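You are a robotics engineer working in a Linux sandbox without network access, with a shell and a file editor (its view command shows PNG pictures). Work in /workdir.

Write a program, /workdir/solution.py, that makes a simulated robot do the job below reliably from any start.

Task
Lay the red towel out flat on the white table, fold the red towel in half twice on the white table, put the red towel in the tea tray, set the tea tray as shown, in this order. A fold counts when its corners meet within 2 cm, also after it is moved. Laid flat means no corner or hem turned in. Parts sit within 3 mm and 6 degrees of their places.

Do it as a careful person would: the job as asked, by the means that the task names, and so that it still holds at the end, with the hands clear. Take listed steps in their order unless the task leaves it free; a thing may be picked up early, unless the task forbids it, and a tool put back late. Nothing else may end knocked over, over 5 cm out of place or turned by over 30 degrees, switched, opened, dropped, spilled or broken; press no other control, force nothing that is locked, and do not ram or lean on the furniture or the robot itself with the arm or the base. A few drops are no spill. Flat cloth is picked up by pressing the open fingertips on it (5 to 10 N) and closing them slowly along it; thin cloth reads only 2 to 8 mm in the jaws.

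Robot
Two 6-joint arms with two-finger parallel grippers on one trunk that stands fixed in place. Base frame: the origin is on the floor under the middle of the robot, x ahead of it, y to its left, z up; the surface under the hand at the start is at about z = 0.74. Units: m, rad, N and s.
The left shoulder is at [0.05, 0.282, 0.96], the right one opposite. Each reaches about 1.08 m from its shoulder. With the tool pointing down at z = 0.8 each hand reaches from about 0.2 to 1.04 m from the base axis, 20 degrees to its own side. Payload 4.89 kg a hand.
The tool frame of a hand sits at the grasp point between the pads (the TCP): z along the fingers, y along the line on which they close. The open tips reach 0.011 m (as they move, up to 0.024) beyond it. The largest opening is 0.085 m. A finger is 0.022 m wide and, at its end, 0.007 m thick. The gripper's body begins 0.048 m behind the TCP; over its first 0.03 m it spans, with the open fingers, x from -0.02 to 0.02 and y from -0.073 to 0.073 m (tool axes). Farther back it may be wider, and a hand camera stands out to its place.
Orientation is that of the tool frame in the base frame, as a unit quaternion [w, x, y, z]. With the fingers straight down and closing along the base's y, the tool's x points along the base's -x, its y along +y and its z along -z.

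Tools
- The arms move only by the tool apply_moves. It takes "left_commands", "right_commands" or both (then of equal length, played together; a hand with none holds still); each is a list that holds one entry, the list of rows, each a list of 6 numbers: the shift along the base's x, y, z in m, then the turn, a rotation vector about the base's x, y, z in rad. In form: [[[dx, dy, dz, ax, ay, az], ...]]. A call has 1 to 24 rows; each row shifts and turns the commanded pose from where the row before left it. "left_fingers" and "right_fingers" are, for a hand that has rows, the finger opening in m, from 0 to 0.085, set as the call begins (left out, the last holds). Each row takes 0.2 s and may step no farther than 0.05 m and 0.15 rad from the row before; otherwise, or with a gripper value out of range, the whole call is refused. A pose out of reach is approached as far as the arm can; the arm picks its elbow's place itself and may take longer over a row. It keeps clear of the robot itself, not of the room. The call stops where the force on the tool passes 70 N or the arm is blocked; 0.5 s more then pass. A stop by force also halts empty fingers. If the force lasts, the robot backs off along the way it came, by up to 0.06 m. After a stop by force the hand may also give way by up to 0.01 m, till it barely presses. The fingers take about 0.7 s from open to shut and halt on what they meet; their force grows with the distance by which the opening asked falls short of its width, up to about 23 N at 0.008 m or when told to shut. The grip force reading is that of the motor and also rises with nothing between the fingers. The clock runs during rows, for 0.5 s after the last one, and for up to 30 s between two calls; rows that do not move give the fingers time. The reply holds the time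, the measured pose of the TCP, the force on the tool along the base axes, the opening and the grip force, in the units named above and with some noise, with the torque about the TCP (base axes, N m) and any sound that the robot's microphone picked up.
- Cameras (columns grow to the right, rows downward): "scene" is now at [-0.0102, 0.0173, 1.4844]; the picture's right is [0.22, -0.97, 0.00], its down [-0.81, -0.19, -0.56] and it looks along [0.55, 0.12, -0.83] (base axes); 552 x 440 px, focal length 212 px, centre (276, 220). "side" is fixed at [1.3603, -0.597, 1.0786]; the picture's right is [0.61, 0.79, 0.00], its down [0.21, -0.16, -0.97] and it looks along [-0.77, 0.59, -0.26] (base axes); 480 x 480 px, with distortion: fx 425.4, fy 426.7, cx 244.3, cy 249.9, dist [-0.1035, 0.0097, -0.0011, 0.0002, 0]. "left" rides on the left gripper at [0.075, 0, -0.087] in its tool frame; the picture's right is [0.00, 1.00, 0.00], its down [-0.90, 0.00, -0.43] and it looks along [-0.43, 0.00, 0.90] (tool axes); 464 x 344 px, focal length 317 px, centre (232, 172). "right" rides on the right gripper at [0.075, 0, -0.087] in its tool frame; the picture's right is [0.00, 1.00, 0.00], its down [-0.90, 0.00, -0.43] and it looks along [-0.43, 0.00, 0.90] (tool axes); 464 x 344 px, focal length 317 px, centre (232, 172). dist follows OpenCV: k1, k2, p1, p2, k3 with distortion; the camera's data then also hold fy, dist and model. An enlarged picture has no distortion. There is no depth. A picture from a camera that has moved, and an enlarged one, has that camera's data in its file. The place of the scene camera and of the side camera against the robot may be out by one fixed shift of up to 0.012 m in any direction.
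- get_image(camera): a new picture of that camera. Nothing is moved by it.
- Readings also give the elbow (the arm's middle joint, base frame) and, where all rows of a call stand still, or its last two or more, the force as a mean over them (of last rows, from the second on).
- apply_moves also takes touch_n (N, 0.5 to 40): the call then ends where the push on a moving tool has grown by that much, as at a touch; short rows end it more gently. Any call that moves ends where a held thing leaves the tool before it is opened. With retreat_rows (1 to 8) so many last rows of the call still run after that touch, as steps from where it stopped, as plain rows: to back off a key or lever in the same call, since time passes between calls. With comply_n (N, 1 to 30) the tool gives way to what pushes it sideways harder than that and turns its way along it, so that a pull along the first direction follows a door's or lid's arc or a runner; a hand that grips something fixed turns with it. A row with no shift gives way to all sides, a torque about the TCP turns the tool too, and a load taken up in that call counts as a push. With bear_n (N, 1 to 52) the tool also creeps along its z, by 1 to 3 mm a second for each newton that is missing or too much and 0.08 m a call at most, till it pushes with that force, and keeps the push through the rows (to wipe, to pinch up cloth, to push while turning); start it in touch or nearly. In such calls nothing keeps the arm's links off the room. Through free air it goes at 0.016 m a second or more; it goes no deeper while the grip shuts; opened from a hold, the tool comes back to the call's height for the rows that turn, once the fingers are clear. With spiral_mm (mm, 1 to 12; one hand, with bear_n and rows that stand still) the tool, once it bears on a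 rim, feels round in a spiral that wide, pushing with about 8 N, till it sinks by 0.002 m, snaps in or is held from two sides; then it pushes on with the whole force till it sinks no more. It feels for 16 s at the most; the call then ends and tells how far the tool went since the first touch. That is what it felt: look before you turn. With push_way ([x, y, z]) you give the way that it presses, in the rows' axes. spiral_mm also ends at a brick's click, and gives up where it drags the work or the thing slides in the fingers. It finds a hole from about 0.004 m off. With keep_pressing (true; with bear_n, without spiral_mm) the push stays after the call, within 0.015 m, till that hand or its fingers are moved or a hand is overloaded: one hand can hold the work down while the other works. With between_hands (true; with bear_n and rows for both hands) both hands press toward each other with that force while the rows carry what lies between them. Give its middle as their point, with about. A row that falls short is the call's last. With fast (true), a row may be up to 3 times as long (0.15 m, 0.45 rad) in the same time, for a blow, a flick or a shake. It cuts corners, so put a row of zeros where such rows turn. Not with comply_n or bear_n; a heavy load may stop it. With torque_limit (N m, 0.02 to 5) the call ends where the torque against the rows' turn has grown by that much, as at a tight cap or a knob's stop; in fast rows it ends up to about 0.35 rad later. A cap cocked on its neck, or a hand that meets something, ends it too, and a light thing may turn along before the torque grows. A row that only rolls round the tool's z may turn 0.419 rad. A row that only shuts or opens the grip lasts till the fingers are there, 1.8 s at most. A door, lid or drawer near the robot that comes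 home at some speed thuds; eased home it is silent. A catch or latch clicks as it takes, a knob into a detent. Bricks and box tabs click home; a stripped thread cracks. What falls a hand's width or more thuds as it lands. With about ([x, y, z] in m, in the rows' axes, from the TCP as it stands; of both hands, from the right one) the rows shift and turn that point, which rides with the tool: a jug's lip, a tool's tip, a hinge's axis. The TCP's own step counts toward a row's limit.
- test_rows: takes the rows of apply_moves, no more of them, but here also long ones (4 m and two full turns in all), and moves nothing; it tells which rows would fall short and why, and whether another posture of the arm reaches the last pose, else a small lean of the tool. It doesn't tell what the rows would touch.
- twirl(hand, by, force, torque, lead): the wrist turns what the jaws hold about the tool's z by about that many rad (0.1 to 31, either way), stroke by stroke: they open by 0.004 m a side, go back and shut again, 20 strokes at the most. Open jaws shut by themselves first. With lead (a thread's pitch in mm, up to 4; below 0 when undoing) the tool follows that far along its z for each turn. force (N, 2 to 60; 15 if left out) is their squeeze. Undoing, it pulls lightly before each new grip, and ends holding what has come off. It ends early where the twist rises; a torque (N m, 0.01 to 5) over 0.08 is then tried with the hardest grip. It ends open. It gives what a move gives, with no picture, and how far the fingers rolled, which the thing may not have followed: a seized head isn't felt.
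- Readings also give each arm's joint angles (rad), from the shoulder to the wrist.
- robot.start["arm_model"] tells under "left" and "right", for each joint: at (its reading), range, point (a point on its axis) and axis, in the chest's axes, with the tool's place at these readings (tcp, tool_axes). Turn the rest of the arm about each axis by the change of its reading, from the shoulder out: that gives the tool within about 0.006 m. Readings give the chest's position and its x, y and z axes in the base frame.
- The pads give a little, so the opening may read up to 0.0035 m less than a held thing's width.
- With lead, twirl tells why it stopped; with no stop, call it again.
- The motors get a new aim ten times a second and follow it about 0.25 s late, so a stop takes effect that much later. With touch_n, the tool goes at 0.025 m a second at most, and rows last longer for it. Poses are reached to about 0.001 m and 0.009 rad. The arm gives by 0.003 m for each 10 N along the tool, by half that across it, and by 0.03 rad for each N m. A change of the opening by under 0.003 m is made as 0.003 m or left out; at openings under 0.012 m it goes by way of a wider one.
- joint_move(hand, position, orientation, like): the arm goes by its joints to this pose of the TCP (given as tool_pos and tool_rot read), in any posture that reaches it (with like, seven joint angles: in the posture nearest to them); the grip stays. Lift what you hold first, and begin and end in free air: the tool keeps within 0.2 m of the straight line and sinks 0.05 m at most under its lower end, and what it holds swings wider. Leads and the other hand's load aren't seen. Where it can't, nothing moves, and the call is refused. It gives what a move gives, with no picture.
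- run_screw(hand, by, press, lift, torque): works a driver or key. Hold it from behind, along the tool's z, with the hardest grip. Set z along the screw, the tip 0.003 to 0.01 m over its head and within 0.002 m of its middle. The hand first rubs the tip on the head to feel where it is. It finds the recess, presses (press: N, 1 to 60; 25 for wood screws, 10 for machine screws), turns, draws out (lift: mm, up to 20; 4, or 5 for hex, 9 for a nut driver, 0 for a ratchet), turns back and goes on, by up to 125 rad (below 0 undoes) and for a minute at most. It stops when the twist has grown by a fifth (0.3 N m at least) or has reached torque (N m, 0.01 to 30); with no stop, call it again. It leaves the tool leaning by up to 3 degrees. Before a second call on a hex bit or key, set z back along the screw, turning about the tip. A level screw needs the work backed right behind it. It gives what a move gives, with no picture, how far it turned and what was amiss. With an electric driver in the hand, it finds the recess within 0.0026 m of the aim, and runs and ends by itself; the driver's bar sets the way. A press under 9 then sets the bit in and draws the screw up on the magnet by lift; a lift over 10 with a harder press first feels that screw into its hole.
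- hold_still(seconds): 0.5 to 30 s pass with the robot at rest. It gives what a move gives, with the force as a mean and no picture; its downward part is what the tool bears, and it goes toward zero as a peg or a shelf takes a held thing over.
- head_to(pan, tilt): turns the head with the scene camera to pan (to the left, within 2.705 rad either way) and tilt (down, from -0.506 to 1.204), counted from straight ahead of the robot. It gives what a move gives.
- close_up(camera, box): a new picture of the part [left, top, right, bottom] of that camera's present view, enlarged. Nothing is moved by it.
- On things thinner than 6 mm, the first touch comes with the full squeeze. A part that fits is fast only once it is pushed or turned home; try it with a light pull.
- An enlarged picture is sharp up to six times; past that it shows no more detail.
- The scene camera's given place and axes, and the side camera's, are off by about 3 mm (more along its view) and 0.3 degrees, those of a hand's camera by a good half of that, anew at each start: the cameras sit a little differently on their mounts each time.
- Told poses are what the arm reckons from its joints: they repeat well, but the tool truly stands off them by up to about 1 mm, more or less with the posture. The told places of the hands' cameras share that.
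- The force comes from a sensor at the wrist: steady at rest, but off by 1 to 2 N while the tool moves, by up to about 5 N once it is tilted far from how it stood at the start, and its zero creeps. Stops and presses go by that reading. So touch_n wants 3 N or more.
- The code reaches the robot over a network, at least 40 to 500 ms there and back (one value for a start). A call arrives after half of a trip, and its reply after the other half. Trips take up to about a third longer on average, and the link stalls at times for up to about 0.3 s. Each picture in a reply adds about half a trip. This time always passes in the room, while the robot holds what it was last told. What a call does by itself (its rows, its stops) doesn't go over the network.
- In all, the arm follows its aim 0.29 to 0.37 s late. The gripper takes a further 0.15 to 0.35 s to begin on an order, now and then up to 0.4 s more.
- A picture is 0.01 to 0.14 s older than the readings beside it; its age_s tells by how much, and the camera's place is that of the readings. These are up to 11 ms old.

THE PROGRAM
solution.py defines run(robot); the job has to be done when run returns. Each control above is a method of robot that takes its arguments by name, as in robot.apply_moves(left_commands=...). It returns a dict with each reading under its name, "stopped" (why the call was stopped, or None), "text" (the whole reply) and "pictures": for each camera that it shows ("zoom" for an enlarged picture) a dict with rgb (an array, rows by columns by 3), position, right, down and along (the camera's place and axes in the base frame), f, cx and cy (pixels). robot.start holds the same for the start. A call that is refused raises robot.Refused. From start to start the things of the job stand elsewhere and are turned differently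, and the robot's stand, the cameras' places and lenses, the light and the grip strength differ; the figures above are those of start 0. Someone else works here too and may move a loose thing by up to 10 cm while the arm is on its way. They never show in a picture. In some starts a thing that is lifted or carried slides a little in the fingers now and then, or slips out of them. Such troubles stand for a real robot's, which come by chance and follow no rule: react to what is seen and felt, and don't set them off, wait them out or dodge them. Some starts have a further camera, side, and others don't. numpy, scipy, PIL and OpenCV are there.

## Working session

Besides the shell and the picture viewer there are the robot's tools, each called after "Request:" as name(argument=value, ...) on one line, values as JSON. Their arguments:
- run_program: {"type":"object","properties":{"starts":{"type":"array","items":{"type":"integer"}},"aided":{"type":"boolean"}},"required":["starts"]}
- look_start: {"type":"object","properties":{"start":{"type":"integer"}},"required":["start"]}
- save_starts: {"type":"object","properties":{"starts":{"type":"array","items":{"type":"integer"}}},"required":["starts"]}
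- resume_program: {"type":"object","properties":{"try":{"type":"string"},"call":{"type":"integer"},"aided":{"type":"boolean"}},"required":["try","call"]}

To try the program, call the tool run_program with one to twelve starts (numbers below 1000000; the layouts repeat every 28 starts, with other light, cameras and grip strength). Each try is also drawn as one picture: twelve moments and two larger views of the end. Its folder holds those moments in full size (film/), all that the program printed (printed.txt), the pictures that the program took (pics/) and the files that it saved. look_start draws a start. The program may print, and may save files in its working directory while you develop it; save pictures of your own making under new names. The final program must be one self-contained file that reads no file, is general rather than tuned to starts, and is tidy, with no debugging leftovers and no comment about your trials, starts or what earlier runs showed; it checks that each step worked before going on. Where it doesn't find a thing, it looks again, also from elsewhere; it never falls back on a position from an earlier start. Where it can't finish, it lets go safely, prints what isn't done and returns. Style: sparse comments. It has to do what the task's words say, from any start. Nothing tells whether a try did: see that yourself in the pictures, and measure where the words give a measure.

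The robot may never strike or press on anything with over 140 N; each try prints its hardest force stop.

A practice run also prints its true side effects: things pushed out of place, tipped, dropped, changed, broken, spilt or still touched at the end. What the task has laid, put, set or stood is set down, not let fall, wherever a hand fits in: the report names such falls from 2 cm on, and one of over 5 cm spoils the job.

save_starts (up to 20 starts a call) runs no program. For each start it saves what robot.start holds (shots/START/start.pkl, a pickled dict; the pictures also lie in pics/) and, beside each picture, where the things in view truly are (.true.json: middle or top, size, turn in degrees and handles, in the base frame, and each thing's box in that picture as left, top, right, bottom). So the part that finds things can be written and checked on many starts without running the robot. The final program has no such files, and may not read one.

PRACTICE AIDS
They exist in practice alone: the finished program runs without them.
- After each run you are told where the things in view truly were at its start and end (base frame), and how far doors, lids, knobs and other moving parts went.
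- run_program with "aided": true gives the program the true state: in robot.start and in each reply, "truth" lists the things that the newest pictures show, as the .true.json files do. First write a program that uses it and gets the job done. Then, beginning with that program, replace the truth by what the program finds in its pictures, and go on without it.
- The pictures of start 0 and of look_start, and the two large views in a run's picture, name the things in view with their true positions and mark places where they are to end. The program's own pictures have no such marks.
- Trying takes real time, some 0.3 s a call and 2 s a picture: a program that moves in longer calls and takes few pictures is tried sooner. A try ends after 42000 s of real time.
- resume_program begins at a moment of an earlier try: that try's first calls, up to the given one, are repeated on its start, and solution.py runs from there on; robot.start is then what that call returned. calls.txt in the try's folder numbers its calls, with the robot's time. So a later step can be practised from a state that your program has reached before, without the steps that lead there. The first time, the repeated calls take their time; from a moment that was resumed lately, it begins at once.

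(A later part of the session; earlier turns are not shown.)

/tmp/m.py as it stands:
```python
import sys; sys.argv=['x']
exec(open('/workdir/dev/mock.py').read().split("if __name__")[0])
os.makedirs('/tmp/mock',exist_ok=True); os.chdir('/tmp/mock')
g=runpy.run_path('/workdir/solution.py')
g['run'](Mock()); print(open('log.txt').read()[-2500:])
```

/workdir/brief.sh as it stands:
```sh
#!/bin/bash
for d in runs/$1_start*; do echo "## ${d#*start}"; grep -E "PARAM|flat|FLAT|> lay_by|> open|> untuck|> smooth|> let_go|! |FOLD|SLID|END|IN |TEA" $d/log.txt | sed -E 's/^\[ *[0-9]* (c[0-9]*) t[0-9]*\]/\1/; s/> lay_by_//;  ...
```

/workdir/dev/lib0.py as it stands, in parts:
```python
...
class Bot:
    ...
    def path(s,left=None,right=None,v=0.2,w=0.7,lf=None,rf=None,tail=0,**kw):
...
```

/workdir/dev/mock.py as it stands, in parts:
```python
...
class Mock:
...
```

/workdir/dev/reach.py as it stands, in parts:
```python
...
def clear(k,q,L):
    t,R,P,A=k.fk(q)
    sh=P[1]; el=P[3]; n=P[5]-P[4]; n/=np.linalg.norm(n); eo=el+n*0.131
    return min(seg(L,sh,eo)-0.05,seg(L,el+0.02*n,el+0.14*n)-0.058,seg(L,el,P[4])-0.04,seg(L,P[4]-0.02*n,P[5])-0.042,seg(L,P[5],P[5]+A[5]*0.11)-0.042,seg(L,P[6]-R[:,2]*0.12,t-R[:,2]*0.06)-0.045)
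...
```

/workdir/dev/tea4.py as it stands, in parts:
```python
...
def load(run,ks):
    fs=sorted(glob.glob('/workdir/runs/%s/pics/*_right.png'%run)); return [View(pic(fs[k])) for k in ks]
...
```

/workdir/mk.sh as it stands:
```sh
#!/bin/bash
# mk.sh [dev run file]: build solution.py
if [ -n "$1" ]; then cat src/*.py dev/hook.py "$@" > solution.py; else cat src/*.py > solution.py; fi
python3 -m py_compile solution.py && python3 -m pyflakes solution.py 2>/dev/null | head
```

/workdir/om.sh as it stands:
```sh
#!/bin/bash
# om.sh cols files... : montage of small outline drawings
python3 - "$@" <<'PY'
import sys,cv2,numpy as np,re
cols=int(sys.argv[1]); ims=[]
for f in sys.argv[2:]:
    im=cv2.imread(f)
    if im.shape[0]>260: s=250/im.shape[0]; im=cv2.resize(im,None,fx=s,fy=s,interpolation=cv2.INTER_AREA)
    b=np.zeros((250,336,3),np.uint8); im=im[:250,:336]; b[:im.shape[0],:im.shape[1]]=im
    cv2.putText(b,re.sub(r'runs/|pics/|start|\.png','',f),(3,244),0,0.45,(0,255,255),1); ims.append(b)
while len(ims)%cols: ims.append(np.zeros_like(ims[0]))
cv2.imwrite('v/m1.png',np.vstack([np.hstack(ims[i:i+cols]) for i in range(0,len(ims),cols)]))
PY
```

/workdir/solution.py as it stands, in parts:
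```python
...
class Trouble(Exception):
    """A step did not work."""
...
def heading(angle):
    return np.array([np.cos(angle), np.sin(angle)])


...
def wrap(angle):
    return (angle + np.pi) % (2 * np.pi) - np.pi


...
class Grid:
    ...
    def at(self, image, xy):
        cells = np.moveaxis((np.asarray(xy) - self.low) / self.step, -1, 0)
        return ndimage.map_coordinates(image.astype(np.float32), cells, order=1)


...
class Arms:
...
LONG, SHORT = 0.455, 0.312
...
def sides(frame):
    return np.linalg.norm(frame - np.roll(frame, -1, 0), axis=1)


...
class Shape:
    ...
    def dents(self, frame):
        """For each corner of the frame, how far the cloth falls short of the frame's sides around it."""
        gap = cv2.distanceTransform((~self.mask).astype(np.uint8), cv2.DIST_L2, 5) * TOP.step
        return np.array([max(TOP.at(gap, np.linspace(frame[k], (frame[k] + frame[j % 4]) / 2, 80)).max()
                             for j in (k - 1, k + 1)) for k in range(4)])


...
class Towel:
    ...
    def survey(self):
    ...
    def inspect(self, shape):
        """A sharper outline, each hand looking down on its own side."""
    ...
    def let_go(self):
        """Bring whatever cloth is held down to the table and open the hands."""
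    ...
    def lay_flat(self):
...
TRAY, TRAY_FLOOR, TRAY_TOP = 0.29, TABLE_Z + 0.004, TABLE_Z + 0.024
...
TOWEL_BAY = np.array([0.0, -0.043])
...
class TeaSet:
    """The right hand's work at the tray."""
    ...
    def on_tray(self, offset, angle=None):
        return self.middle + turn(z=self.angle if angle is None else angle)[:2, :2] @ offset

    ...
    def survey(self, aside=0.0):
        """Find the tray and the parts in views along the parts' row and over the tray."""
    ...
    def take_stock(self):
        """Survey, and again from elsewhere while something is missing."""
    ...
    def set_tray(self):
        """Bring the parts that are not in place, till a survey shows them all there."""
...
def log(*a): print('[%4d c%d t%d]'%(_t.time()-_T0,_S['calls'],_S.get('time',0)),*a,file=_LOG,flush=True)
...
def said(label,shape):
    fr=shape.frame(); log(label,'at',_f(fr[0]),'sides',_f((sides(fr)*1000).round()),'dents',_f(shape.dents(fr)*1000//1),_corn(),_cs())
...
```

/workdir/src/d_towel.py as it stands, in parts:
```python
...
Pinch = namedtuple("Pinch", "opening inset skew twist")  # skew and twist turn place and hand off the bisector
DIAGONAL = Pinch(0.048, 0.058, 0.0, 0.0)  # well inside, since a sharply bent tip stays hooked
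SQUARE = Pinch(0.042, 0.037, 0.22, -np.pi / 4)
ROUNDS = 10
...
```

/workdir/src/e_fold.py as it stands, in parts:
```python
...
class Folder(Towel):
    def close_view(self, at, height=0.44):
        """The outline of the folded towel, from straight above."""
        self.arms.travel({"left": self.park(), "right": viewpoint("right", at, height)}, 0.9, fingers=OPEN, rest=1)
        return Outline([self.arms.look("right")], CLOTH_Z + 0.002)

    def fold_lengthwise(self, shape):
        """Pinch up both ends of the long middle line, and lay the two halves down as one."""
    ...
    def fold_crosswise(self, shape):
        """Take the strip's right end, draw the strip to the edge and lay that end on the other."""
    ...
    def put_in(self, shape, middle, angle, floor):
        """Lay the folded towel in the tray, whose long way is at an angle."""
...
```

```bash
cd /workdir; cat >> src/e_fold.py <<'EOF'

    def is_folded(self, shape, size):
        """Whether the layers lie so truly on each other that the outline has the size of one."""
        frame = shape.frame()
        more = sides(frame) - np.tile(size, 2)
        return -0.02 < more.min() and more.max() < 0.014 and shape.dents(frame).max() < 0.016

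    def fold_twice(self, shape):
        shape = self.fold_lengthwise(shape)
        if not self.is_folded(shape, (SHORT / 2, LONG)):
            raise Trouble("the corners of the first fold do not meet")
        shape = self.fold_crosswise(shape)
        if not self.is_folded(shape, (SHORT / 2, LONG / 2)):
            raise Trouble("the corners of the second fold do not meet")
        return shape
EOF
cat > src/g_run.py <<'EOF'


# ---------------------------------------------------------------- the job

STEPS = ["lay the towel flat", "fold it twice", "put it in the tray", "set the tray"]


def stow_towel(towel, tea, done):
    """Flatten, fold and put in the towel, starting over where a step fails."""
    for _ in range(4):
        done.clear()
        shape = towel.lay_flat()
        try:
            done.append(STEPS[0])
            shape = towel.fold_twice(shape)
            done.append(STEPS[1])
            tea.take_stock()
            way = wrap(2 * tea.angle) / 2
            towel.put_in(shape, tea.on_tray(TOWEL_BAY) + 0.008 * heading(way), way, TRAY_FLOOR + 0.002)
            shape = towel.close_view(tea.on_tray(TOWEL_BAY))
            done.append(STEPS[2])
            return
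        except Trouble as trouble:
            print("Starting over:", trouble)
            towel.let_go()
            towel.held_side = 0
    raise Trouble("the towel does not stay folded")


def run(robot):
    arms, done = Arms(robot), []
    towel = Folder(arms)
    try:
        towel.survey()
        tea = TeaSet(arms, towel.edge)
        stow_towel(towel, tea, done)
        tea.set_tray()
        done.append(STEPS[3])
    except Trouble as trouble:
        print("Stopped:", trouble)
    print("Not done: " + ", ".join(STEPS[len(done):]) if len(done) < len(STEPS) else "Done.")
EOF
cat > dev/r11.py <<'EOF'
def _stage(name,label):
    f=getattr(Folder,name)
    def w(self,*a,**k):
        try: r=f(self,*a,**k)
        except Trouble as e: log('!',label,e); raise
        if r is not None: said(label,r)
        return r
    setattr(Folder,name,w)
_stage('fold_lengthwise','FOLD1'); _stage('slide_out','SLID'); _stage('fold_crosswise','FOLD2'); _stage('put_in','PUT')
_cv=Folder.close_view
def _cv2(self,at,*a):
    r=_cv(self,at,*a)
    if at[0]<0.6: said('IN',r)
    return r
Folder.close_view=_cv2
EOF
cat > dev/r12.py <<'EOF'
TeaSet.set_tray=lambda self:None
EOF
./mk.sh dev/r11.py; cat /tmp/m.py; python3 - <<'EOF'
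import sys,runpy,os
sys.path.insert(0,'/workdir/dev')
from mock import Mock
os.makedirs('/tmp/mock',exist_ok=True); os.chdir('/tmp/mock')
g=runpy.run_path('/workdir/solution.py'); globals().update(g)
a=Arms(Mock()); t=Folder(a); s=t.survey(); s=t.inspect(s)
print(t.is_folded(s,(SHORT/2,LONG)))
for f in (lambda:t.fold_lengthwise(s),lambda:t.fold_crosswise(s),lambda:t.put_in(s,np.array([.4,-.13]),0.,.746),t.let_go):
    try: f(); print('ok')
    except Trouble as e: print('T',e)
EOF
```

```text
import sys; sys.argv=['x']
exec(open('/workdir/dev/mock.py').read().split("if __name__")[0])
os.makedirs('/tmp/mock',exist_ok=True); os.chdir('/tmp/mock')
g=runpy.run_path('/workdir/solution.py')
g['run'](Mock()); print(open('log.txt').read()[-2500:])
False
ok
ok
ok
ok
```

```bash
cd /workdir; sed -i 's/0.042, 0.037, 0.22/0.042, 0.037, 0.22/; s/DIAGONAL = Pinch(0.048, 0.058/DIAGONAL = Pinch(0.048, 0.062/' src/d_towel.py; ./mk.sh dev/r11.py; ./brief.sh 051 | cut -c1-900
```

```text
## 100
c0 PARAM 0.062,skew=0,twist=0.0)|c2 > open_out|c30 far_hem|c45 near_hem|c60 FLAT sides [313,444,315,461] [2,1,3,2] [np.float32(1.51),np.float32(1.55),np.float32(1.72),np.float32(1.74)]|c72 FOLD [223,314,227,314] [3,1,2,1] top 0.754 D 8 3 316 316 318 314|c84 FOLD [163,230,146,226] [7,1,1,1] top 0.767 D 8 15 12 18 25 9|c91 SLID [160,217,148,225] [9,2,2,2] top 0.767 D 9 13 14 18 26 7|c101 IN [222,151,226,153] [4,3,2,10] top 0.771 D 9 14 11 16 25 5|
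## 102
c0 PARAM 0.062,skew=0,twist=0.0)|c2 > open_out|c30 near_hem|c50 far_hem|c65 near_hem|c80 no [307,449,314,406] [8,7,3,4] [np.float32(1.54),np.float32(1.6),np.float32(1.8),np.float32(1.88)]|c80 > untuck r 0.02334|c93 no [327,461,315,336] [0,20,3,3] [np.float32(1.59),np.float32(1.72),np.float32(1.8),np.float32(2.0)]|c93 > smooth 0|c103 no [294,444,304,363] [21,24,5,5] [np.float32(1.7),np.float32(1.85),np.float32(1.97),np.float32(2.01)]|c103 > untuck l 0.04064|c116 no [309,435,285,371] [10,14,4,35] [np.float32(1.56),np.float32(1.63),np.float32(1.74),np.float32(2.01)]|c116 > smooth 3|c126 FLAT sides [318,445,310,452] [4,1,2,2] [np.float32(1.61),np.float32(1.77),np.float32(1.95),np.float32(2.11)]|c142 FOLD [244,330,221,311] [3,14,2,2] top 0.759 D 41 19 314 315 301 329|c154 FOLD [226,265,169,232] [4,77,11,13] top 0.78 D 116 146 6 62 148 117|c161 SLID [243,292,168,235] [4,98,16,13] top 0.775 D 1
## 103
c0 PARAM 0.05,skew=0,twist=0.0)|c2 > open_out|c37 far_hem|c45 > open_out|c73 far_hem|c88 near_hem|c103 no [316,397,287,407] [3,2,4,5] [np.float32(1.56),np.float32(1.73),np.float32(1.78),np.float32(2.0),np.float32(2.03)]|c103 > smooth 1|c113 no [304,409,314,436] [6,1,3,9] [np.float32(1.44),np.float32(1.64),np.float32(1.82),np.float32(1.9)]|c113 > untuck l 0.03169|c126 no [313,426,303,451] [2,4,52,5] [np.float32(1.47),np.float32(1.55),np.float32(1.73),np.float32(1.92),np.float32(2.23),np.floa|c126 > smooth 2|c136 FLAT sides [312,447,315,451] [1,1,2,3] [np.float32(1.44),np.float32(1.69),np.float32(1.78),np.float32(1.79)]|c148 FOLD [223,318,220,310] [2,1,2,1] top 0.751 D 10 10 316 311 320 307|c160 FOLD [153,225,148,222] [1,2,2,1] top 0.759 D 23 9 10 16 14 13|c167 SLID [153,215,149,218] [1,4,1,1] top 0.758 D 27 9 10 25 14 19|c177 IN [225,155,223,152] [1,4,1,7] top 0.774 D 33 17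 10 35 24 25|
## 106
c0 PARAM 0.05,skew=0,twist=0.0)|c2 > open_out|c37 near_hem|c56 near_hem|c76 far_hem|c91 near_hem|c106 no [317,442,298,437] [3,2,8,19] [np.float32(1.12),np.float32(1.59),np.float32(1.66)]|c106 > untuck l 0.0339|c119 no [319,444,273,426] [6,2,8,26] [np.float32(1.68),np.float32(1.69),np.float32(1.71),np.float32(1.8)]|c119 > smooth 3|c129 no [301,441,277,427] [3,1,4,13] [np.float32(1.66),np.float32(1.73),np.float32(1.8)]|c129 > smooth 0|c139 no [316,450,302,449] [1,1,2,14] [np.float32(1.58),np.float32(1.7),np.float32(1.83),np.float32(2.2)]|c139 > untuck l 0.01837|c152 no [317,450,283,425] [7,1,3,25] [np.float32(1.26),np.float32(1.54),np.float32(1.73),np.float32(1.8)]|c152 > smooth 3|c162 no [311,450,276,425] [1,1,2,3] [np.float32(1.54),np.float32(1.75),np.float32(1.79),np.float32(1.87)]|c162 > smooth 2|c172 FLAT sides [314,450,301,447] [1,1,1,2] [np.float32(1.59),np.float32(1.76),np.float32(
## 107
c0 PARAM 0.062,skew=0,twist=0.0)|c2 > open_out|c30 far_hem|c45 near_hem|c60 FLAT sides [317,448,316,459] [2,1,2,2] [np.float32(1.71),np.float32(1.74),np.float32(1.74),np.float32(1.79)]|c72 FOLD [226,316,225,316] [1,1,2,1] top 0.759 D 8 10 316 317 322 311|c84 FOLD [154,238,144,232] [2,8,0,8] top 0.764 D 11 4 18 8 19 7|c91 SLID [161,228,143,233] [8,3,0,6] top 0.764 D 21 4 28 9 27 8|c101 IN [231,145,245,151] [16,1,15,4] top 0.776 D 17 2 24 7 24 8|
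## 109
c0 PARAM 0.062,skew=0,twist=0.0)|c2 > open_out|c30 far_hem|c45 near_hem|c60 no [299,446,320,452] [11,1,2,3] [np.float32(1.62),np.float32(1.69),np.float32(1.76),np.float32(1.8)]|c60 > smooth 0|c70 no [296,444,310,441] [13,3,2,3] [np.float32(1.57),np.float32(1.76),np.float32(1.8),np.float32(1.84)]|c70 > smooth 3|c80 no [313,448,316,453] [14,1,4,4] [np.float32(1.45),np.float32(1.73),np.float32(1.78),np.float32(1.8)]|c80 > smooth 0|c90 no [300,445,308,438] [12,2,2,3] [np.float32(1.6),np.float32(1.78),np.float32(1.86),np.float32(1.9)]|c90 > smooth 3|c100 no [314,449,315,452] [13,2,2,4] [np.float32(1.69),np.float32(1.74),np.float32(1.82),np.float32(1.98)]|c100 > untuck r 0.01221|c113 no [293,450,319,414] [45,6,2,2] [np.float32(1.75),np.float32(1.78),np.float32(1.88)]|c113 > smooth 0|c123 no [268,434,301,432] [3,3,3,3] [np.float32(1.71),np.float32(1.9),np.float32(2.04),np.float32(2.06)]|c130 fa
## 110
c0 PARAM 0.062,skew=0,twist=0.0)|c2 > open_out|c30 far_hem|c45 near_hem|c48 ! stretch the towel slipped out of the fingers|c48 ! lay_by_near_hem the towel slipped out of the fingers|c48 > let_go|c53 > open_out [0.74,-0.03]|c81 near_hem|c100 near_hem|c120 far_hem|c126 END the towel does not lie flat|
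## 111
c0 PARAM 0.05,skew=0,twist=0.0)|c2 > open_out|c30 far_hem|c45 near_hem|c60 no [312,446,311,452] [1,11,1,3] [np.float32(1.74),np.float32(1.8),np.float32(1.94),np.float32(1.98)]|c60 > untuck r 0.01161|c73 no [309,446,310,453] [3,70,1,2] [np.float32(1.74),np.float32(1.79),np.float32(2.0),np.float32(2.11)]|c73 > smooth 1|c83 FLAT sides [306,450,301,449] [2,2,2,2] [np.float32(1.71),np.float32(1.77),np.float32(1.85),np.float32(2.11)]|c95 FOLD [223,314,224,309] [2,2,3,2] top 0.759 D 3 13 316 316 317 315|c107 FOLD [168,229,150,227] [4,15,5,7] top 0.762 D 7 23 13 25 32 11|c114 SLID [167,224,151,225] [5,10,4,8] top 0.762 D 7 22 23 31 36 16|c124 IN [228,160,229,147] [1,2,13,7] top 0.763 D 6 23 12 28 35 6|
## 113
c0 PARAM 0.05,skew=0,twist=0.0)|c2 > open_out|c32 far_hem|c47 near_hem|c67 far_hem|c82 near_hem|c109 far_hem|c115 END the towel does not lie flat|
## 114
c0 PARAM 0.062,skew=0,twist=0.0)|c2 > open_out|c30 far_hem|c45 near_hem|c61 no [309,454,312,450] [18,2,1,2] [np.float32(1.54),np.float32(1.63),np.float32(1.78)]|c61 > untuck r 0.01785|c74 no [312,447,303,452] [8,1,1,2] [np.float32(1.48),np.float32(1.58),np.float32(1.74),np.float32(1.81)]|c74 > smooth 0|c84 FLAT sides [316,448,301,455] [4,2,2,2] [np.float32(1.66),np.float32(1.71),np.float32(1.81),np.float32(1.82)]|c96 FOLD [227,336,224,307] [1,0,20,6] top 0.77 D 18 28 318 314 332 300|c108 FOLD [156,255,137,234] [4,14,14,3] top 0.773 D 9 26 41 17 20 37|c115 SLID [155,256,143,234] [3,16,12,3] top 0.768 D 9 25 42 16 20 37|c125 IN [230,162,225,154] [13,2,14,6] top 0.783 D 12 22 40 28 20 45|
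```

Request:
run_program(starts=[124,125,126,127], aided=true)

```text
start 124: the program ran to its end; ended at 836 s after 411 calls; force stops 1, the hardest at 318 N; side effects: none; picture: runs/062_start124/film.png
truly, at the start (base frame, m): red towel middle [0.93, -0.099, 0.768], its own corners [[0.955, -0.094, 0.741], [1.036, -0.099, 0.741], [0.87, -0.072, 0.755], [0.772, -0.155, 0.743]], 17% lying open; white table top [0.87, 0.035, 0.74], turned 0.0 degrees; tea tray top [0.395, -0.188, 0.744], turned 0.0 degrees; glass holder middle [0.242, 0.051, 0.755], turned 78.0 degrees; gold-rimmed tea glass middle [0.261, 0.148, 0.78], turned -17.0 degrees; glass holder middle [0.343, 0.086, 0.755], turned -70.0 degrees; gold-rimmed tea glass middle [0.367, 0.158, 0.78], turned -1.0 degrees; glass holder middle [0.442, 0.068, 0.755], turned 8.0 degrees; gold-rimmed tea glass middle [0.454, 0.14, 0.78], turned 0.0 degrees; sugar shaker middle [0.544, 0.121, 0.772], turned 66.0 degrees; hex nut middle [0.686, 0.458, 0.809], turned 93.0 degrees; hex nut middle [0.642, 0.46, 0.809], turned 89.0 degrees; hex nut middle [0.686, 0.495, 0.809], turned 92.0 degrees; hex nut middle [0.64, 0.493, 0.809], turned 90.0 degrees; fixings tray middle [0.66, 0.52, 0.82], turned 90.0 degrees; hex nut middle [0.641, 0.532, 0.809], turned 91.0 degrees
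truly, at the end (base frame, m): red towel middle [0.398, -0.181, 0.748], its own corners [[0.293, -0.101, 0.747], [0.296, -0.104, 0.745], [0.292, -0.106, 0.749], [0.288, -0.105, 0.747]], 25% lying open; white table top [0.87, 0.035, 0.74], turned 0.0 degrees; tea tray top [0.395, -0.188, 0.744], turned 0.0 degrees; glass holder middle [0.29, -0.044, 0.759], turned 48.0 degrees; gold-rimmed tea glass middle [0.29, -0.043, 0.789], turned -30.0 degrees; glass holder middle [0.42, -0.044, 0.759], turned -157.0 degrees; gold-rimmed tea glass middle [0.419, -0.044, 0.789], turned -1.0 degrees; glass holder middle [0.354, -0.045, 0.759], turned -38.0 degrees; gold-rimmed tea glass middle [0.354, -0.045, 0.789], turned 0.0 degrees; sugar shaker middle [0.492, -0.044, 0.776], turned 63.0 degrees; tea tray middle [0.395, -0.145, 0.752], turned 0.0 degrees; tea tray leaflet middle [0.442, 0.311, 0.873], turned 1.0 degrees; fixings tray middle [0.66, 0.52, 0.82], turned 90.0 degrees; hex nut middle [0.641, 0.532, 0.809], turned 91.0 degrees
truly, parts that move: button press lever turns from 0 (shut) to 80 (open) degrees: -0 at the start, -0 to -0 on the way, -0 at the end
Trying again: stopped in row 9 (left hand): the force on the tool passed its limit at 318 N (the readings are from after the stop); the commanded pose is now the measured one
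Done.

start 125: the program ran to its end; ended at 672 s after 319 calls; force stops 0; side effects: none; picture: runs/062_start125/film.png
truly, at the start (base frame, m): red towel middle [0.93, -0.049, 0.768], its own corners [[0.955, -0.044, 0.741], [1.036, -0.049, 0.741], [0.87, -0.022, 0.755], [0.772, -0.105, 0.743]], 17% lying open; white table top [0.87, 0.085, 0.74], turned 0.0 degrees; tea tray top [0.395, -0.138, 0.744], turned 0.0 degrees; glass holder middle [0.251, 0.107, 0.755], turned -54.0 degrees; gold-rimmed tea glass middle [0.283, 0.194, 0.78], turned -10.0 degrees; glass holder middle [0.359, 0.112, 0.755], turned -24.0 degrees; gold-rimmed tea glass middle [0.401, 0.202, 0.78], turned -12.0 degrees; glass holder middle [0.448, 0.113, 0.755], turned -8.0 degrees; gold-rimmed tea glass middle [0.5, 0.198, 0.78], turned -124.0 degrees; sugar shaker middle [0.534, 0.112, 0.772], turned -7.0 degrees; tea tray leaflet middle [0.44, 0.344, 0.873], turned 0.0 degrees; fixings tray middle [0.66, 0.57, 0.82], turned 90.0 degrees; button press ram middle [0.36, 0.55, 0.896], slid to 0.0 (shut 0.0, open 0.042); hex nut middle [0.641, 0.582, 0.809], turned 91.0 degrees; upholstery button middle [0.52, 0.59, 0.806], turned 90.0 degrees; button press lever middle [0.375, 0.582, 1.125], turned to -0.0 degrees (shut 0.0, open 80.0)
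truly, at the end (base frame, m): red towel middle [0.397, -0.129, 0.748], its own corners [[0.288, -0.055, 0.745], [0.29, -0.068, 0.745], [0.287, -0.053, 0.748], [0.286, -0.052, 0.746]], 26% lying open; white table top [0.87, 0.085, 0.74], turned 0.0 degrees; tea tray top [0.395, -0.138, 0.744], turned 0.0 degrees; glass holder middle [0.29, 0.005, 0.759], turned -76.0 degrees; gold-rimmed tea glass middle [0.291, 0.005, 0.789], turned -21.0 degrees; glass holder middle [0.354, 0.005, 0.759], turned -35.0 degrees; gold-rimmed tea glass middle [0.354, 0.006, 0.789], turned -9.0 degrees; glass holder middle [0.421, 0.005, 0.759], turned -8.0 degrees; gold-rimmed tea glass middle [0.421, 0.006, 0.789], turned -124.0 degrees; sugar shaker middle [0.494, 0.006, 0.776], turned -7.0 degrees; tea tray middle [0.395, -0.095, 0.752], turned 0.0 degrees; tea tray leaflet middle [0.44, 0.344, 0.873], turned 0.0 degrees
truly, parts that move: button press ram slides from 0 (shut) to 42 (open) mm: 0 at the start, 0 to 0 on the way, 0 at the end; button press lever turns from 0 (shut) to 80 (open) degrees: -0 at the start, -0 to -0 on the way, -0 at the end
Done.

start 126: the program ran to its end; ended at 958 s after 374 calls; force stops 0; side effects: none; picture: runs/062_start126/film.png
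truly, at the start (base frame, m): red towel middle [0.93, -0.049, 0.768], its own corners [[0.955, -0.044, 0.741], [1.036, -0.049, 0.741], [0.87, -0.022, 0.755], [0.772, -0.105, 0.743]], 17% lying open; white table top [0.87, 0.085, 0.74], turned 0.0 degrees; tea tray top [0.395, -0.138, 0.744], turned 0.0 degrees; glass holder middle [0.264, 0.096, 0.755], turned 17.0 degrees; gold-rimmed tea glass middle [0.468, 0.099, 0.78], turned 77.0 degrees; glass holder middle [0.34, 0.101, 0.755], turned -13.0 degrees; gold-rimmed tea glass middle [0.351, 0.189, 0.78], turned 18.0 degrees; glass holder middle [0.538, 0.182, 0.755], turned -140.0 degrees; gold-rimmed tea glass middle [0.44, 0.192, 0.78], turned 0.0 degrees; sugar shaker middle [0.272, 0.189, 0.772], turned 78.0 degrees; hex nut middle [0.642, 0.51, 0.809], turned 89.0 degrees; hex nut middle [0.686, 0.508, 0.809], turned 93.0 degrees; tea tray leaflet middle [0.44, 0.344, 0.873], turned 0.0 degrees; upholstery button middle [0.52, 0.5, 0.806], turned 90.0 degrees; hex nut middle [0.64, 0.543, 0.809], turned 90.0 degrees; hex nut middle [0.686, 0.545, 0.809], turned 92.0 degrees
truly, at the end (base frame, m): red towel middle [0.828, -0.037, 0.744], its own corners [[0.728, 0.196, 0.741], [0.997, 0.17, 0.745], [0.964, -0.277, 0.741], [0.696, -0.208, 0.741]], 89% lying open; white table top [0.87, 0.085, 0.74], turned 0.0 degrees; tea tray top [0.395, -0.138, 0.744], turned 0.0 degrees; glass holder middle [0.264, 0.096, 0.755], turned 17.0 degrees; gold-rimmed tea glass middle [0.468, 0.099, 0.78], turned 77.0 degrees; glass holder middle [0.34, 0.101, 0.755], turned -13.0 degrees; gold-rimmed tea glass middle [0.351, 0.189, 0.78], turned 18.0 degrees; glass holder middle [0.538, 0.182, 0.755], turned -140.0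 degrees; gold-rimmed tea glass middle [0.44, 0.192, 0.78], turned 0.0 degrees; sugar shaker middle [0.272, 0.189, 0.772], turned 78.0 degrees; tea tray leaflet middle [0.44, 0.344, 0.873], turned 0.0 degrees; tea tray middle [0.395, -0.095, 0.752], turned 0.0 degrees; upholstery button middle [0.52, 0.5, 0.806], turned 90.0 degrees; hex nut middle [0.64, 0.543, 0.809], turned 90.0 degrees; fixings tray middle [0.66, 0.57, 0.82], turned 90.0 degrees; hex nut middle [0.641, 0.582, 0.809], turned 91.0 degrees
truly, parts that move: button press lever turns from 0 (shut) to 80 (open) degrees: -0 at the start, -0 to -0 on the way, -0 at the end; button press ram slides from 0 (shut) to 42 (open) mm: 0 at the start, 0 to 0 on the way, 0 at the end
Stopped: the towel does not lie flat
Not done: lay the towel flat, fold it twice, put it in the tray, set the tray

start 127: the program ran to its end; ended at 924 s after 423 calls; force stops 0; side effects: none; picture: runs/062_start127/film.png
truly, at the start (base frame, m): red towel middle [0.93, -0.049, 0.768], its own corners [[0.955, -0.044, 0.741], [1.036, -0.049, 0.741], [0.87, -0.022, 0.755], [0.772, -0.105, 0.743]], 17% lying open; white table top [0.87, 0.085, 0.74], turned 0.0 degrees; tea tray top [0.395, -0.138, 0.744], turned 0.0 degrees; glass holder middle [0.244, 0.095, 0.755], turned 1.0 degrees; gold-rimmed tea glass middle [0.28, 0.195, 0.78], turned -160.0 degrees; glass holder middle [0.362, 0.095, 0.755], turned -7.0 degrees; gold-rimmed tea glass middle [0.37, 0.183, 0.78], turned -26.0 degrees; glass holder middle [0.439, 0.097, 0.755], turned -12.0 degrees; gold-rimmed tea glass middle [0.492, 0.19, 0.78], turned 51.0 degrees; sugar shaker middle [0.514, 0.102, 0.772], turned -5.0 degrees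; tea tray middle [0.395, -0.095, 0.752], turned 0.0 degrees; tea tray leaflet middle [0.44, 0.344, 0.873], turned 0.0 degrees; fixings tray middle [0.66, 0.57, 0.82], turned 90.0 degrees; button press lever middle [0.375, 0.582, 1.125], turned to -0.0 degrees (shut 0.0, open 80.0); hex nut middle [0.641, 0.582, 0.809], turned 91.0 degrees; button press ram middle [0.36, 0.55, 0.896], slid to 0.0 (shut 0.0, open 0.042)
truly, at the end (base frame, m): red towel middle [0.393, -0.133, 0.748], its own corners [[0.277, -0.059, 0.745], [0.283, -0.057, 0.745], [0.294, -0.051, 0.746], [0.278, -0.084, 0.748]], 26% lying open; white table top [0.87, 0.085, 0.74], turned 0.0 degrees; tea tray top [0.393, -0.137, 0.744], turned -1.0 degrees; glass holder middle [0.291, 0.009, 0.759], turned -14.0 degrees; gold-rimmed tea glass middle [0.355, 0.008, 0.789], turned -174.0 degrees; glass holder middle [0.355, 0.008, 0.759], turned -48.0 degrees; gold-rimmed tea glass middle [0.291, 0.009, 0.789], turned -28.0 degrees; glass holder middle [0.422, 0.006, 0.759], turned -17.0 degrees; gold-rimmed tea glass middle [0.422, 0.007, 0.789], turned 50.0 degrees; sugar shaker middle [0.495, 0.005, 0.776], turned -8.0 degrees; tea tray middle [0.394, -0.094, 0.752], turned -1.0 degrees; tea tray leaflet middle [0.44, 0.344, 0.873], turned 0.0 degrees
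truly, parts that move: button press lever turns from 0 (shut) to 80 (open) degrees: -0 at the start, -0 to -0 on the way, -0 at the end; button press ram slides from 0 (shut) to 42 (open) mm: 0 at the start, 0 to 0 on the way, 0 at the end
Done.
```

```bash
cd /workdir; cat > brief.sh <<'EOF'
#!/bin/bash
for d in runs/$1_start*$2; do echo "## ${d#*start}"; grep -E "PARAM|flat|FLAT|> lay_by|> open|> untuck|> smooth|> let_go|! |FOLD|SLID|END|IN |> stand_up|SPIRAL|stop:" $d/log.txt | sed -E 's/^\[ *[0-9]* (c[0-9]*) t[0-9]*\]/\1/; s/> lay_by_//; s/\.0([],])/\1/g; s/, /,/g; s/(untuck .).*,.*,.*\] /\1 /; s/ O\([0-9.]*\)//; s/Pinch.*inset=//; s/ \[[0-9.,]*\]$//; s/notflat sides/no/; s/FLAT sides/FLAT/; s/ dents / /; s/ sp \[[0-9,]*\]//; s/ None//; s/ at \[[^]]*\] sides//; s/ \([-0-9,]*\)//g; s/; the commanded.*//; s/ top 0\./ t/' | cut -c1-110 | tr '\n' '|'; tail -1 $d/log.txt | cut -c1-16; done
EOF
./brief.sh 062; grep -B8 -A3 "318 N" runs/062_start124/log.txt | cut -c1-220 | head -16
```

```text
## 124
c4 > open_out|c32 far_hem|c47 near_hem|c63 no [315,451,285,456] [10,1,3,9]|c63 > untuck l 0.02304|c76 no [313,455,311,437] [1,1,4,74]|c76 > smooth 3|c86 no [299,448,298,448] [1,2,2,18]|c86 > untuck l 0.01855|c99 no [303,445,300,435] [1,3,3,78]|c99 > smooth 3|c109 no [299,446,304,449] [11,3,3,21]|c109 > untuck l 0.01752|c122 no [305,448,286,438] [14,3,3,66]|c122 > smooth 3|c132 no [306,445,295,442] [37,2,2,21]|c132 > smooth 0|c142 no [315,456,302,449] [40,1,2,33]|c142 > untuck l 0.02265|c155 no [320,460,275,441] [31,1,3,31]|c155 > smooth 3|c156    stop: stopped in row 9 (left hand): the force on the tool passed its limit at 318 N (the readings are |c156 ! smooth stopped in row 9 (left hand): the force on the tool passed its limit at 318 N (the readings are |c156 > let_go|c174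 far_hem|c189 near_hem|c204 FLAT [309,449,315,453] [5,1,1,2]|c219 no [155,454,155,453] [0,3,2,1]|c219 FOLD1 [155,454,155,453] [0,3,2,1] t752 D 454 452 5 7 449 457|c226 SLID [154,453,154,456] [2,2,3,1] t752 D 456 454 5 7 451 459|c239 FOLD2 [155,223,159,230] [3,1,0,5] t758 D 3 9 5 8 10 6|c260 SLID [154,220,159,221] [3,3,3,3] t757 D 3 10 5 7 10 7|c270 IN [227,156,229,153] [1,2,4,1] t76 D 6 6 4 4 5 8|[2282 c411 t835]
## 125
c4 > open_out|c32 near_hem|c44 > open_out|c72 far_hem|c87 near_hem|c102 no [310,439,312,452] [3,1,2,2]|c102 > smooth 1|c112 FLAT [313,449,313,449] [3,2,2,2]|c127 no [154,453,154,449] [0,2,4,1]|c127 FOLD1 [154,453,154,449] [0,2,4,1] t753 D 454 458 6 3 456 456|c134 SLID [154,440,153,458] [1,4,2,1] t752 D 454 454 5 6 453 455|c147 FOLD2 [157,224,161,230] [4,1,0,5] t756 D 2 6 5 3 4 6|c168 SLID [156,219,163,226] [4,2,2,3] t756 D 1 10 5 4 6 6|c178 IN [228,150,226,160] [5,2,2,3] t759 D 3 15 13 2 3 16|[2215 c319 t671]
## 126
c4 > open_out|c41 far_hem|c56 near_hem|c76 far_hem|c91 near_hem|c106 no [312,403,311,403] [4,8,2,1]|c106 > smooth 1|c116 no [307,393,280,362] [3,2,4,8]|c123 far_hem|c138 near_hem|c153 no [320,421,305,399] [0,6,23,5]|c153 > untuck l 0.04764|c166 no [315,396,300,405] [1,3,46,1]|c166 > smooth 2|c176 no [319,442,306,418] [1,4,12,3]|c176 > untuck l 0.02614|c189 no [313,437,296,401] [1,4,10,4]|c189 > smooth 3|c199 no [310,432,288,391] [2,1,18,9]|c199 > smooth 0|c209 no [310,459,310,403] [1,2,9,1]|c209 > smooth 3|c219 no [310,456,298,397] [1,1,10,4]|c219 > untuck l 0.02051|c232 no [313,444,284,407] [2,1,8,25]|c232 > smooth 3|c242 no [313,446,291,414] [1,2,8,6]|c249 far_hem|c264 near_hem|c279 no [320,431,305,413] [1,3,18,5]|c279 > smooth 2|c289 no [318,451,308,408] [2,2,9,4]|c289 > smooth 3|c299 no [310,451,294,386] [2,1,9,7]|c299 > untuck l 0.02055|c312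 no [312,457,294,370] [1,2,11,6]|c312 > smooth 3|c322 no [307,435,264,401] [2,1,13,13]|c322 > smooth 0|c332 no [314,456,307,435] [1,2,9,4]|c332 > smooth 3|c342 no [314,448,306,447] [1,1,9,1]|c349 far_hem|c364 near_hem|[3140 c366 t938]
## 127
c4 > open_out|c32 far_hem|c47 near_hem|c62 no [294,444,320,448] [6,4,4,5]|c62 > untuck r 0.01796|c75 no [287,446,320,425] [29,8,2,4]|c75 > smooth 0|c85 no [290,435,302,429] [4,2,1,2]|c85 > smooth 1|c95 no [311,431,309,457] [1,1,4,5]|c95 > untuck r 0.004827|c108 no [304,438,311,447] [4,41,1,1]|c108 > smooth 1|c118 no [308,433,314,452] [2,3,2,3]|c118 > untuck r 0.01061|c131 no [302,446,311,434] [4,81,1,1]|c131 > smooth 1|c141 no [307,434,313,442] [8,11,1,0]|c141 > untuck r 0.01815|c154 no [304,436,311,404] [6,68,1,1]|c154 > smooth 1|c164 no [307,425,314,406] [4,6,1,1]|c171 far_hem|c186 near_hem|c201 FLAT [308,446,316,459] [3,3,7,3]|c216 no [154,456,154,453] [1,6,9,1]|c216 FOLD1 [154,456,154,453] [1,6,9,1] t752 D 450 458 5 4 454 454|c223 SLID [154,421,153,430] [2,5,2,1] t751 D 443 449 4 5 445 447|c236 FOLD2 [147,223,157,222] [2,1,1,4] t763 D 26 17 5 23 16 23|c257 SLID [149,211,149,210] [0,3,2,2] t763 D 25 17 5 22 16 23|c267 IN [218,141,228,159] [2,6,5,3] t763 D 24 13 6 36 19 26|c406 SPIRAL time: 900.6 left_tool_pos: [0.8425,0.3008,1.1229] left_tool_rot: [0.15,-0.003,0.989,0.001] left_co|[2495 c423 t923]
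[1157 c142 t316] notflat sides [315.0, 456.0, 302.0, 449.0] dents [40.0, 1.0, 2.0, 33.0] sp [42.0, 2.0, 3.0, 32.0] [1.64, 1.77, 1.85]
[1157 c142 t316] > untuck left [0.528, 0.168] [0.857, -0.516] 0.02265
[1160 c143 t320] > pinch {l:[0.61, 0.119, 0.742, -2.113, 0.103, 0.171]} 0.04 8
[1176 c147 t327] < pinch [] w 0.0005 0.0848 
[1204 c152 t337] < survey O(0.879)  TRUE [[0.834, 0.243, 0.741], [0.569, 0.133, 0.741], [0.639, -0.272, 0.741], [0.947, -0.197, 0.741]] sides [286, 411, 316, 454] top 0.768 open 0.94
[1209 c155 t341] < inspect O(0.962)  TRUE [[0.834, 0.243, 0.741], [0.569, 0.133, 0.741], [0.639, -0.272, 0.741], [0.947, -0.197, 0.741]] sides [286, 411, 316, 454] top 0.768 open 0.94
[1209 c155 t341] notflat sides [320.0, 460.0, 275.0, 441.0] dents [31.0, 1.0, 3.0, 31.0] sp [42.0, 3.0, 4.0, 54.0] [1.7, 1.84, 1.85, 1.91, 2.23]
[1209 c155 t341] > smooth O(0.962) 3
[1215 c156 t346]    stop: stopped in row 9 (left hand): the force on the tool passed its limit at 318 N (the readings are from after the
[1215 c156 t346] ! smooth stopped in row 9 (left hand): the force on the tool passed its limit at 318 N (the readings are from after the stop); the commanded pose is now the measured one
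[1215 c156 t346] > let_go
[1226 c160 t356] < survey O(0.884)  TRUE [[0.834, 0.243, 0.741], [0.569, 0.133, 0.741], [0.639, -0.272, 0.741], [0.947, -0.197, 0.741]] sides [286, 411, 316, 454] top 0.768 open 0.94
[1226 c160 t356] < best_hem [{l:C(0.830,0.245 in-2.08 a94), r:C(0.943,-0.193 in2.62 a93)}, 1]  
```

View /workdir/runs/062_start124/film.png

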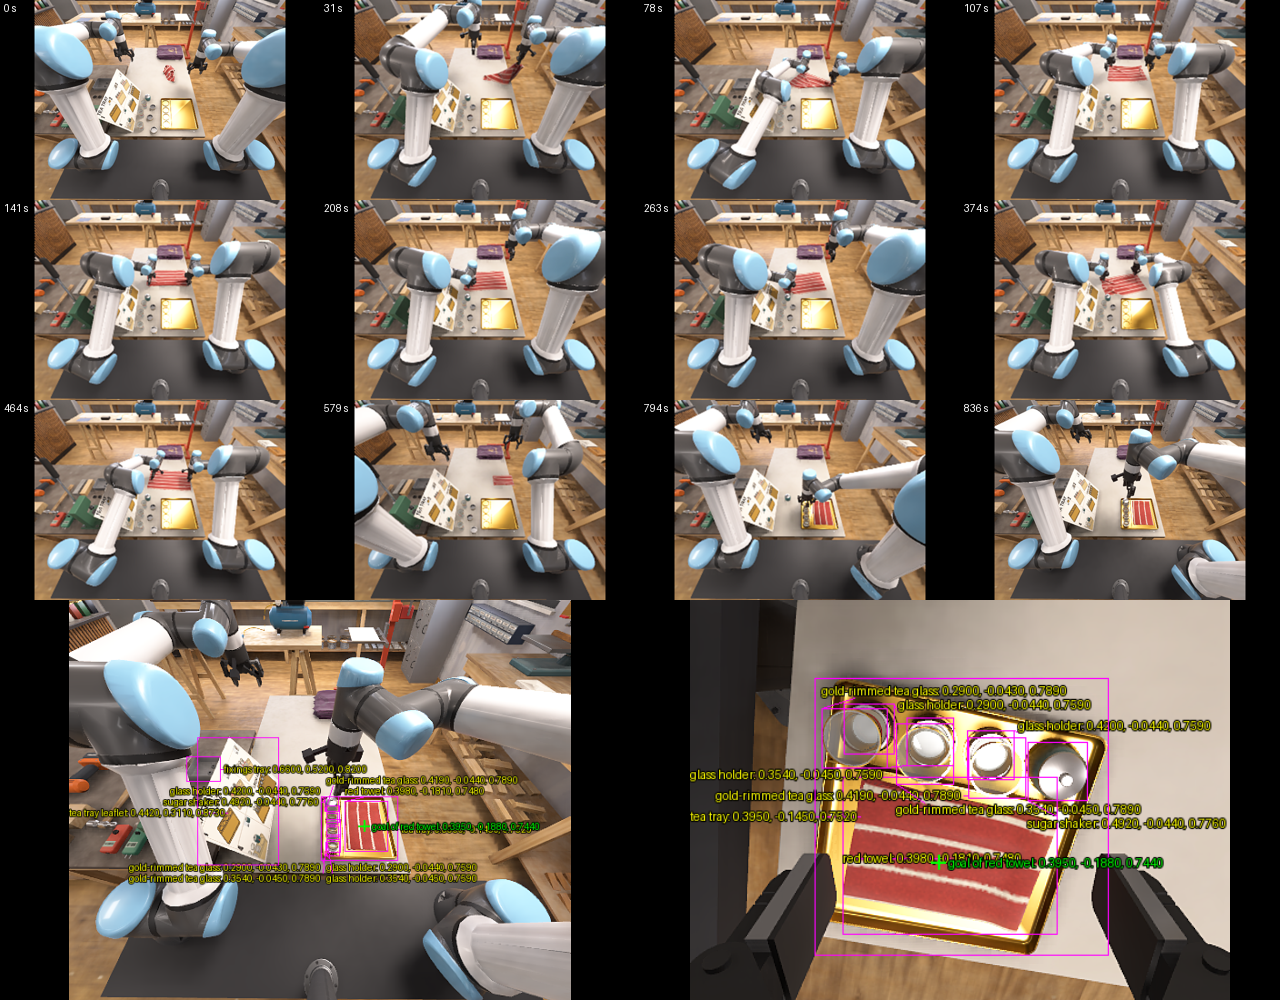

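```bash
cd /workdir; cat > dev/olist.py <<'EOF'
import sys,glob,re,cv2,numpy as np
# olist.py run : first inspect (3 views) after each near_hem lay, and the survey before it
out=[]
for run in sys.argv[1:]:
  for d in sorted(glob.glob('/workdir/runs/%s*'%run)):
    fs=sorted(glob.glob(d+'/o_*.png')); print(d,' '.join(f.split('o_')[-1][:-4] for f in fs[:60]))
EOF
python3 dev/olist.py 062 | cut -c1-420
```

```text
/workdir/runs/062_start124 001_1 002_1 003_2 004_1 005_2 006_1 007_2 008_1 009_2 010_2 011_1 012_3 013_1 014_3 015_1 016_3 017_1 018_3 019_1 020_3 021_1 022_3 023_1 024_3 025_1 026_3 027_1 028_3 029_1 030_2 031_2 032_2 033_1 034_2 035_2 036_1 037_3 038_1 039_3 040_1 041_1 042_1 043_1 044_1
/workdir/runs/062_start125 001_1 002_1 003_2 004_1 005_2 006_1 007_2 008_1 009_2 010_1 011_2 012_1 013_2 014_1 015_2 016_2 017_1 018_3 019_1 020_3 021_1 022_3 023_1 024_1 025_1 026_1 027_1
/workdir/runs/062_start126 001_1 002_1 003_2 004_1 005_2 006_1 007_2 008_2 009_2 010_1 011_2 012_2 013_1 014_2 015_2 016_1 017_2 018_2 019_1 020_3 021_1 022_3 023_4 024_4 025_1 026_2 027_2 028_1 029_3 030_1 031_3 032_1 033_3 034_1 035_3 036_1 037_3 038_1 039_3 040_1 041_3 042_1 043_3 044_1 045_3 046_4 047_4 048_1 049_2 050_2 051_1 052_3 053_1 054_3 055_1 056_3 057_1 058_3 059_1 060_3
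/workdir/runs/062_start127 001_1 002_1 003_2 004_1 005_2 006_1 007_2 008_1 009_2 010_2 011_1 012_3 013_1 014_3 015_1 016_3 017_1 018_3 019_1 020_3 021_1 022_3 023_1 024_3 025_1 026_3 027_1 028_3 029_1 030_3 031_4 032_4 033_1 034_2 035_2 036_1 037_3 038_1 039_3 040_1 041_1 042_1 043_1 044_1
```

```bash
cd /workdir; R=runs/062_start; ./om.sh 4 ${R}124/o_00{6,8}_1.png ${R}124/o_012_3.png ${R}124/o_014_3.png ${R}126/o_0{10,16}_1.png ${R}126/o_020_3.png ${R}126/o_029_3.png ${R}127/o_00{6,8}_1.png ${R}127/o_012_3.png ${R}127/o_037_3.png ${R}125/o_006_1.png ${R}125/o_008_1.png ${R}125/o_014_1.png ${R}125/o_018_3.png
```

```text
(no output)
```

View /workdir/v/m1.png

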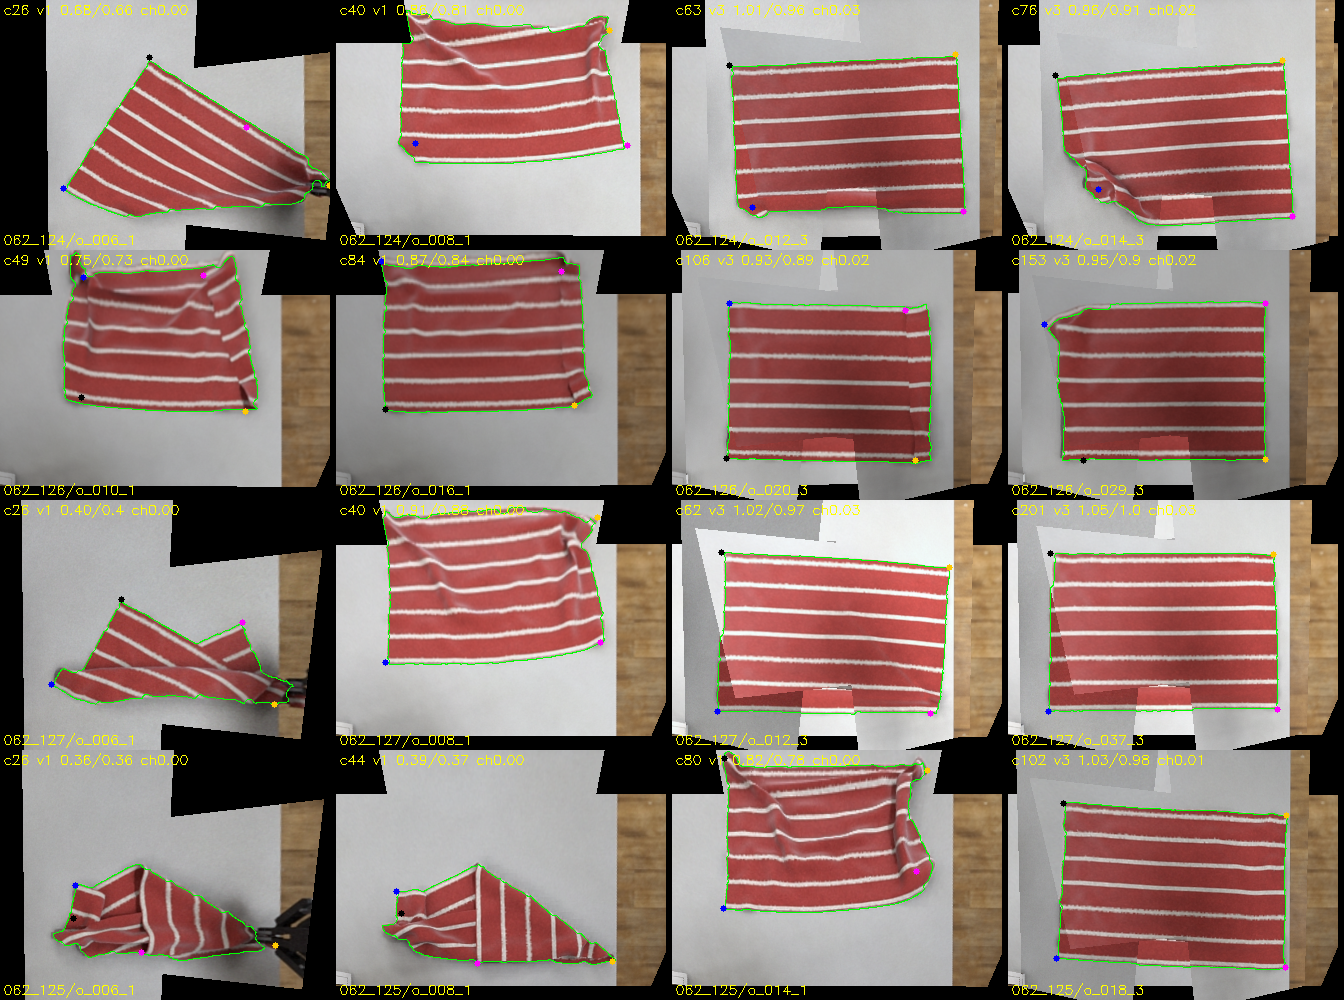

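```bash
cd /workdir; sed -n 27,42p runs/062_start124/calls.txt | tr '\n' ' '; echo; sed -n 1,22p runs/062_start124/log.txt | cut -c1-200 | grep -E "c(2[0-9]|3[0-9]|40) "; ls runs/062_start124/pics | head -3; ls shots/12/pics; python3 - <<'EOF'
import pickle
s=pickle.load(open('/workdir/shots/12/start.pkl','rb')); print([k for k in s.keys()]); 
EOF
```

```text
27 67.8 s apply_moves 28 67.9 s get_image 29 70.4 s apply_moves 30 72.0 s apply_moves 31 78.3 s apply_moves 32 79.4 s apply_moves 33 83.1 s apply_moves 34 85.3 s apply_moves 35 87.4 s apply_moves 36 92.9 s apply_moves 37 94.8 s apply_moves 38 96.1 s apply_moves 39 101.2 s apply_moves 40 101.3 s get_image 41 106.7 s apply_moves 42 106.9 s get_image 
[ 265 c20 t46] < pinch [left] w 0.0029 0.0023 
[ 324 c22 t54] < stretch 0.4239 w 0.0029 0.0023 TRUE [[0.884, 0.001, 0.765], [0.853, 0.173, 1.016], [0.868, -0.183, 0.847], [0.891, -0.357, 1.003]] sides [305, 394, 234, 429] top 1.049 open 0.14
[ 390 c26 t63] < left_view O(0.677)  TRUE [[0.984, -0.019, 0.741], [0.723, 0.152, 0.741], [0.845, -0.214, 0.741], [0.729, -0.379, 0.749]] sides [312, 385, 201, 441] top 0.779 open 0.66
[ 390 c26 t63] < best_hem [{l:C(0.977,-0.020 in-2.91 a95), r:C(0.730,-0.374 in1.57 a0)}, 1]  
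[ 419 c28 t67] > pinch {l:[0.919, -0.03, 0.742, -2.93, 0.342, 0.074]} 0.048 8
[ 513 c32 t79] < pinch [left] w 0.0023 0.0023 
[ 513 c32 t79] > lay_by_far_hem
[ 555 c34 t85] < stretch 0.3544 w 0.0023 0.0023 TRUE [[0.784, 0.16, 1.047], [0.721, 0.133, 0.83], [0.753, -0.287, 0.868], [0.769, -0.272, 1.023]] sides [227, 422, 156, 432] top 1.079 open 0.17
[ 634 c40 t101] < survey O(0.856)  TRUE [[1.077, 0.152, 0.743], [0.811, 0.12, 0.743], [0.807, -0.303, 0.741], [1.038, -0.267, 0.741]] sides [267, 423, 233, 420] top 0.768 open 0.81
[ 635 c40 t101] < best_hem [{l:C(0.813,0.154 in-1.28 a129), r:C(0.803,-0.298 in1.01 a93)}, -1]  
000_left.json
000_left.png
000_right.json
000_left.json
000_left.png
000_left.true.json
000_right.json
000_right.png
000_right.true.json
000_scene.json
000_scene.png
000_scene.true.json
000_side.json
000_side.png
000_side.true.json
['stopped', 'text', 'time', 'left_tool_pos', 'left_tool_rot', 'left_contact_force', 'left_moment', 'left_grip_width', 'left_grasp_force', 'left_joint angles', 'left_elbow', 'right_tool_pos', 'right_tool_rot', 'right_contact_force', 'right_moment', 'right_grip_width', 'right_grasp_force', 'right_joint angles', 'right_elbow', 'chest position', 'chest axes', 'head pan, tilt', 'pictures', 'arm_model']
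```

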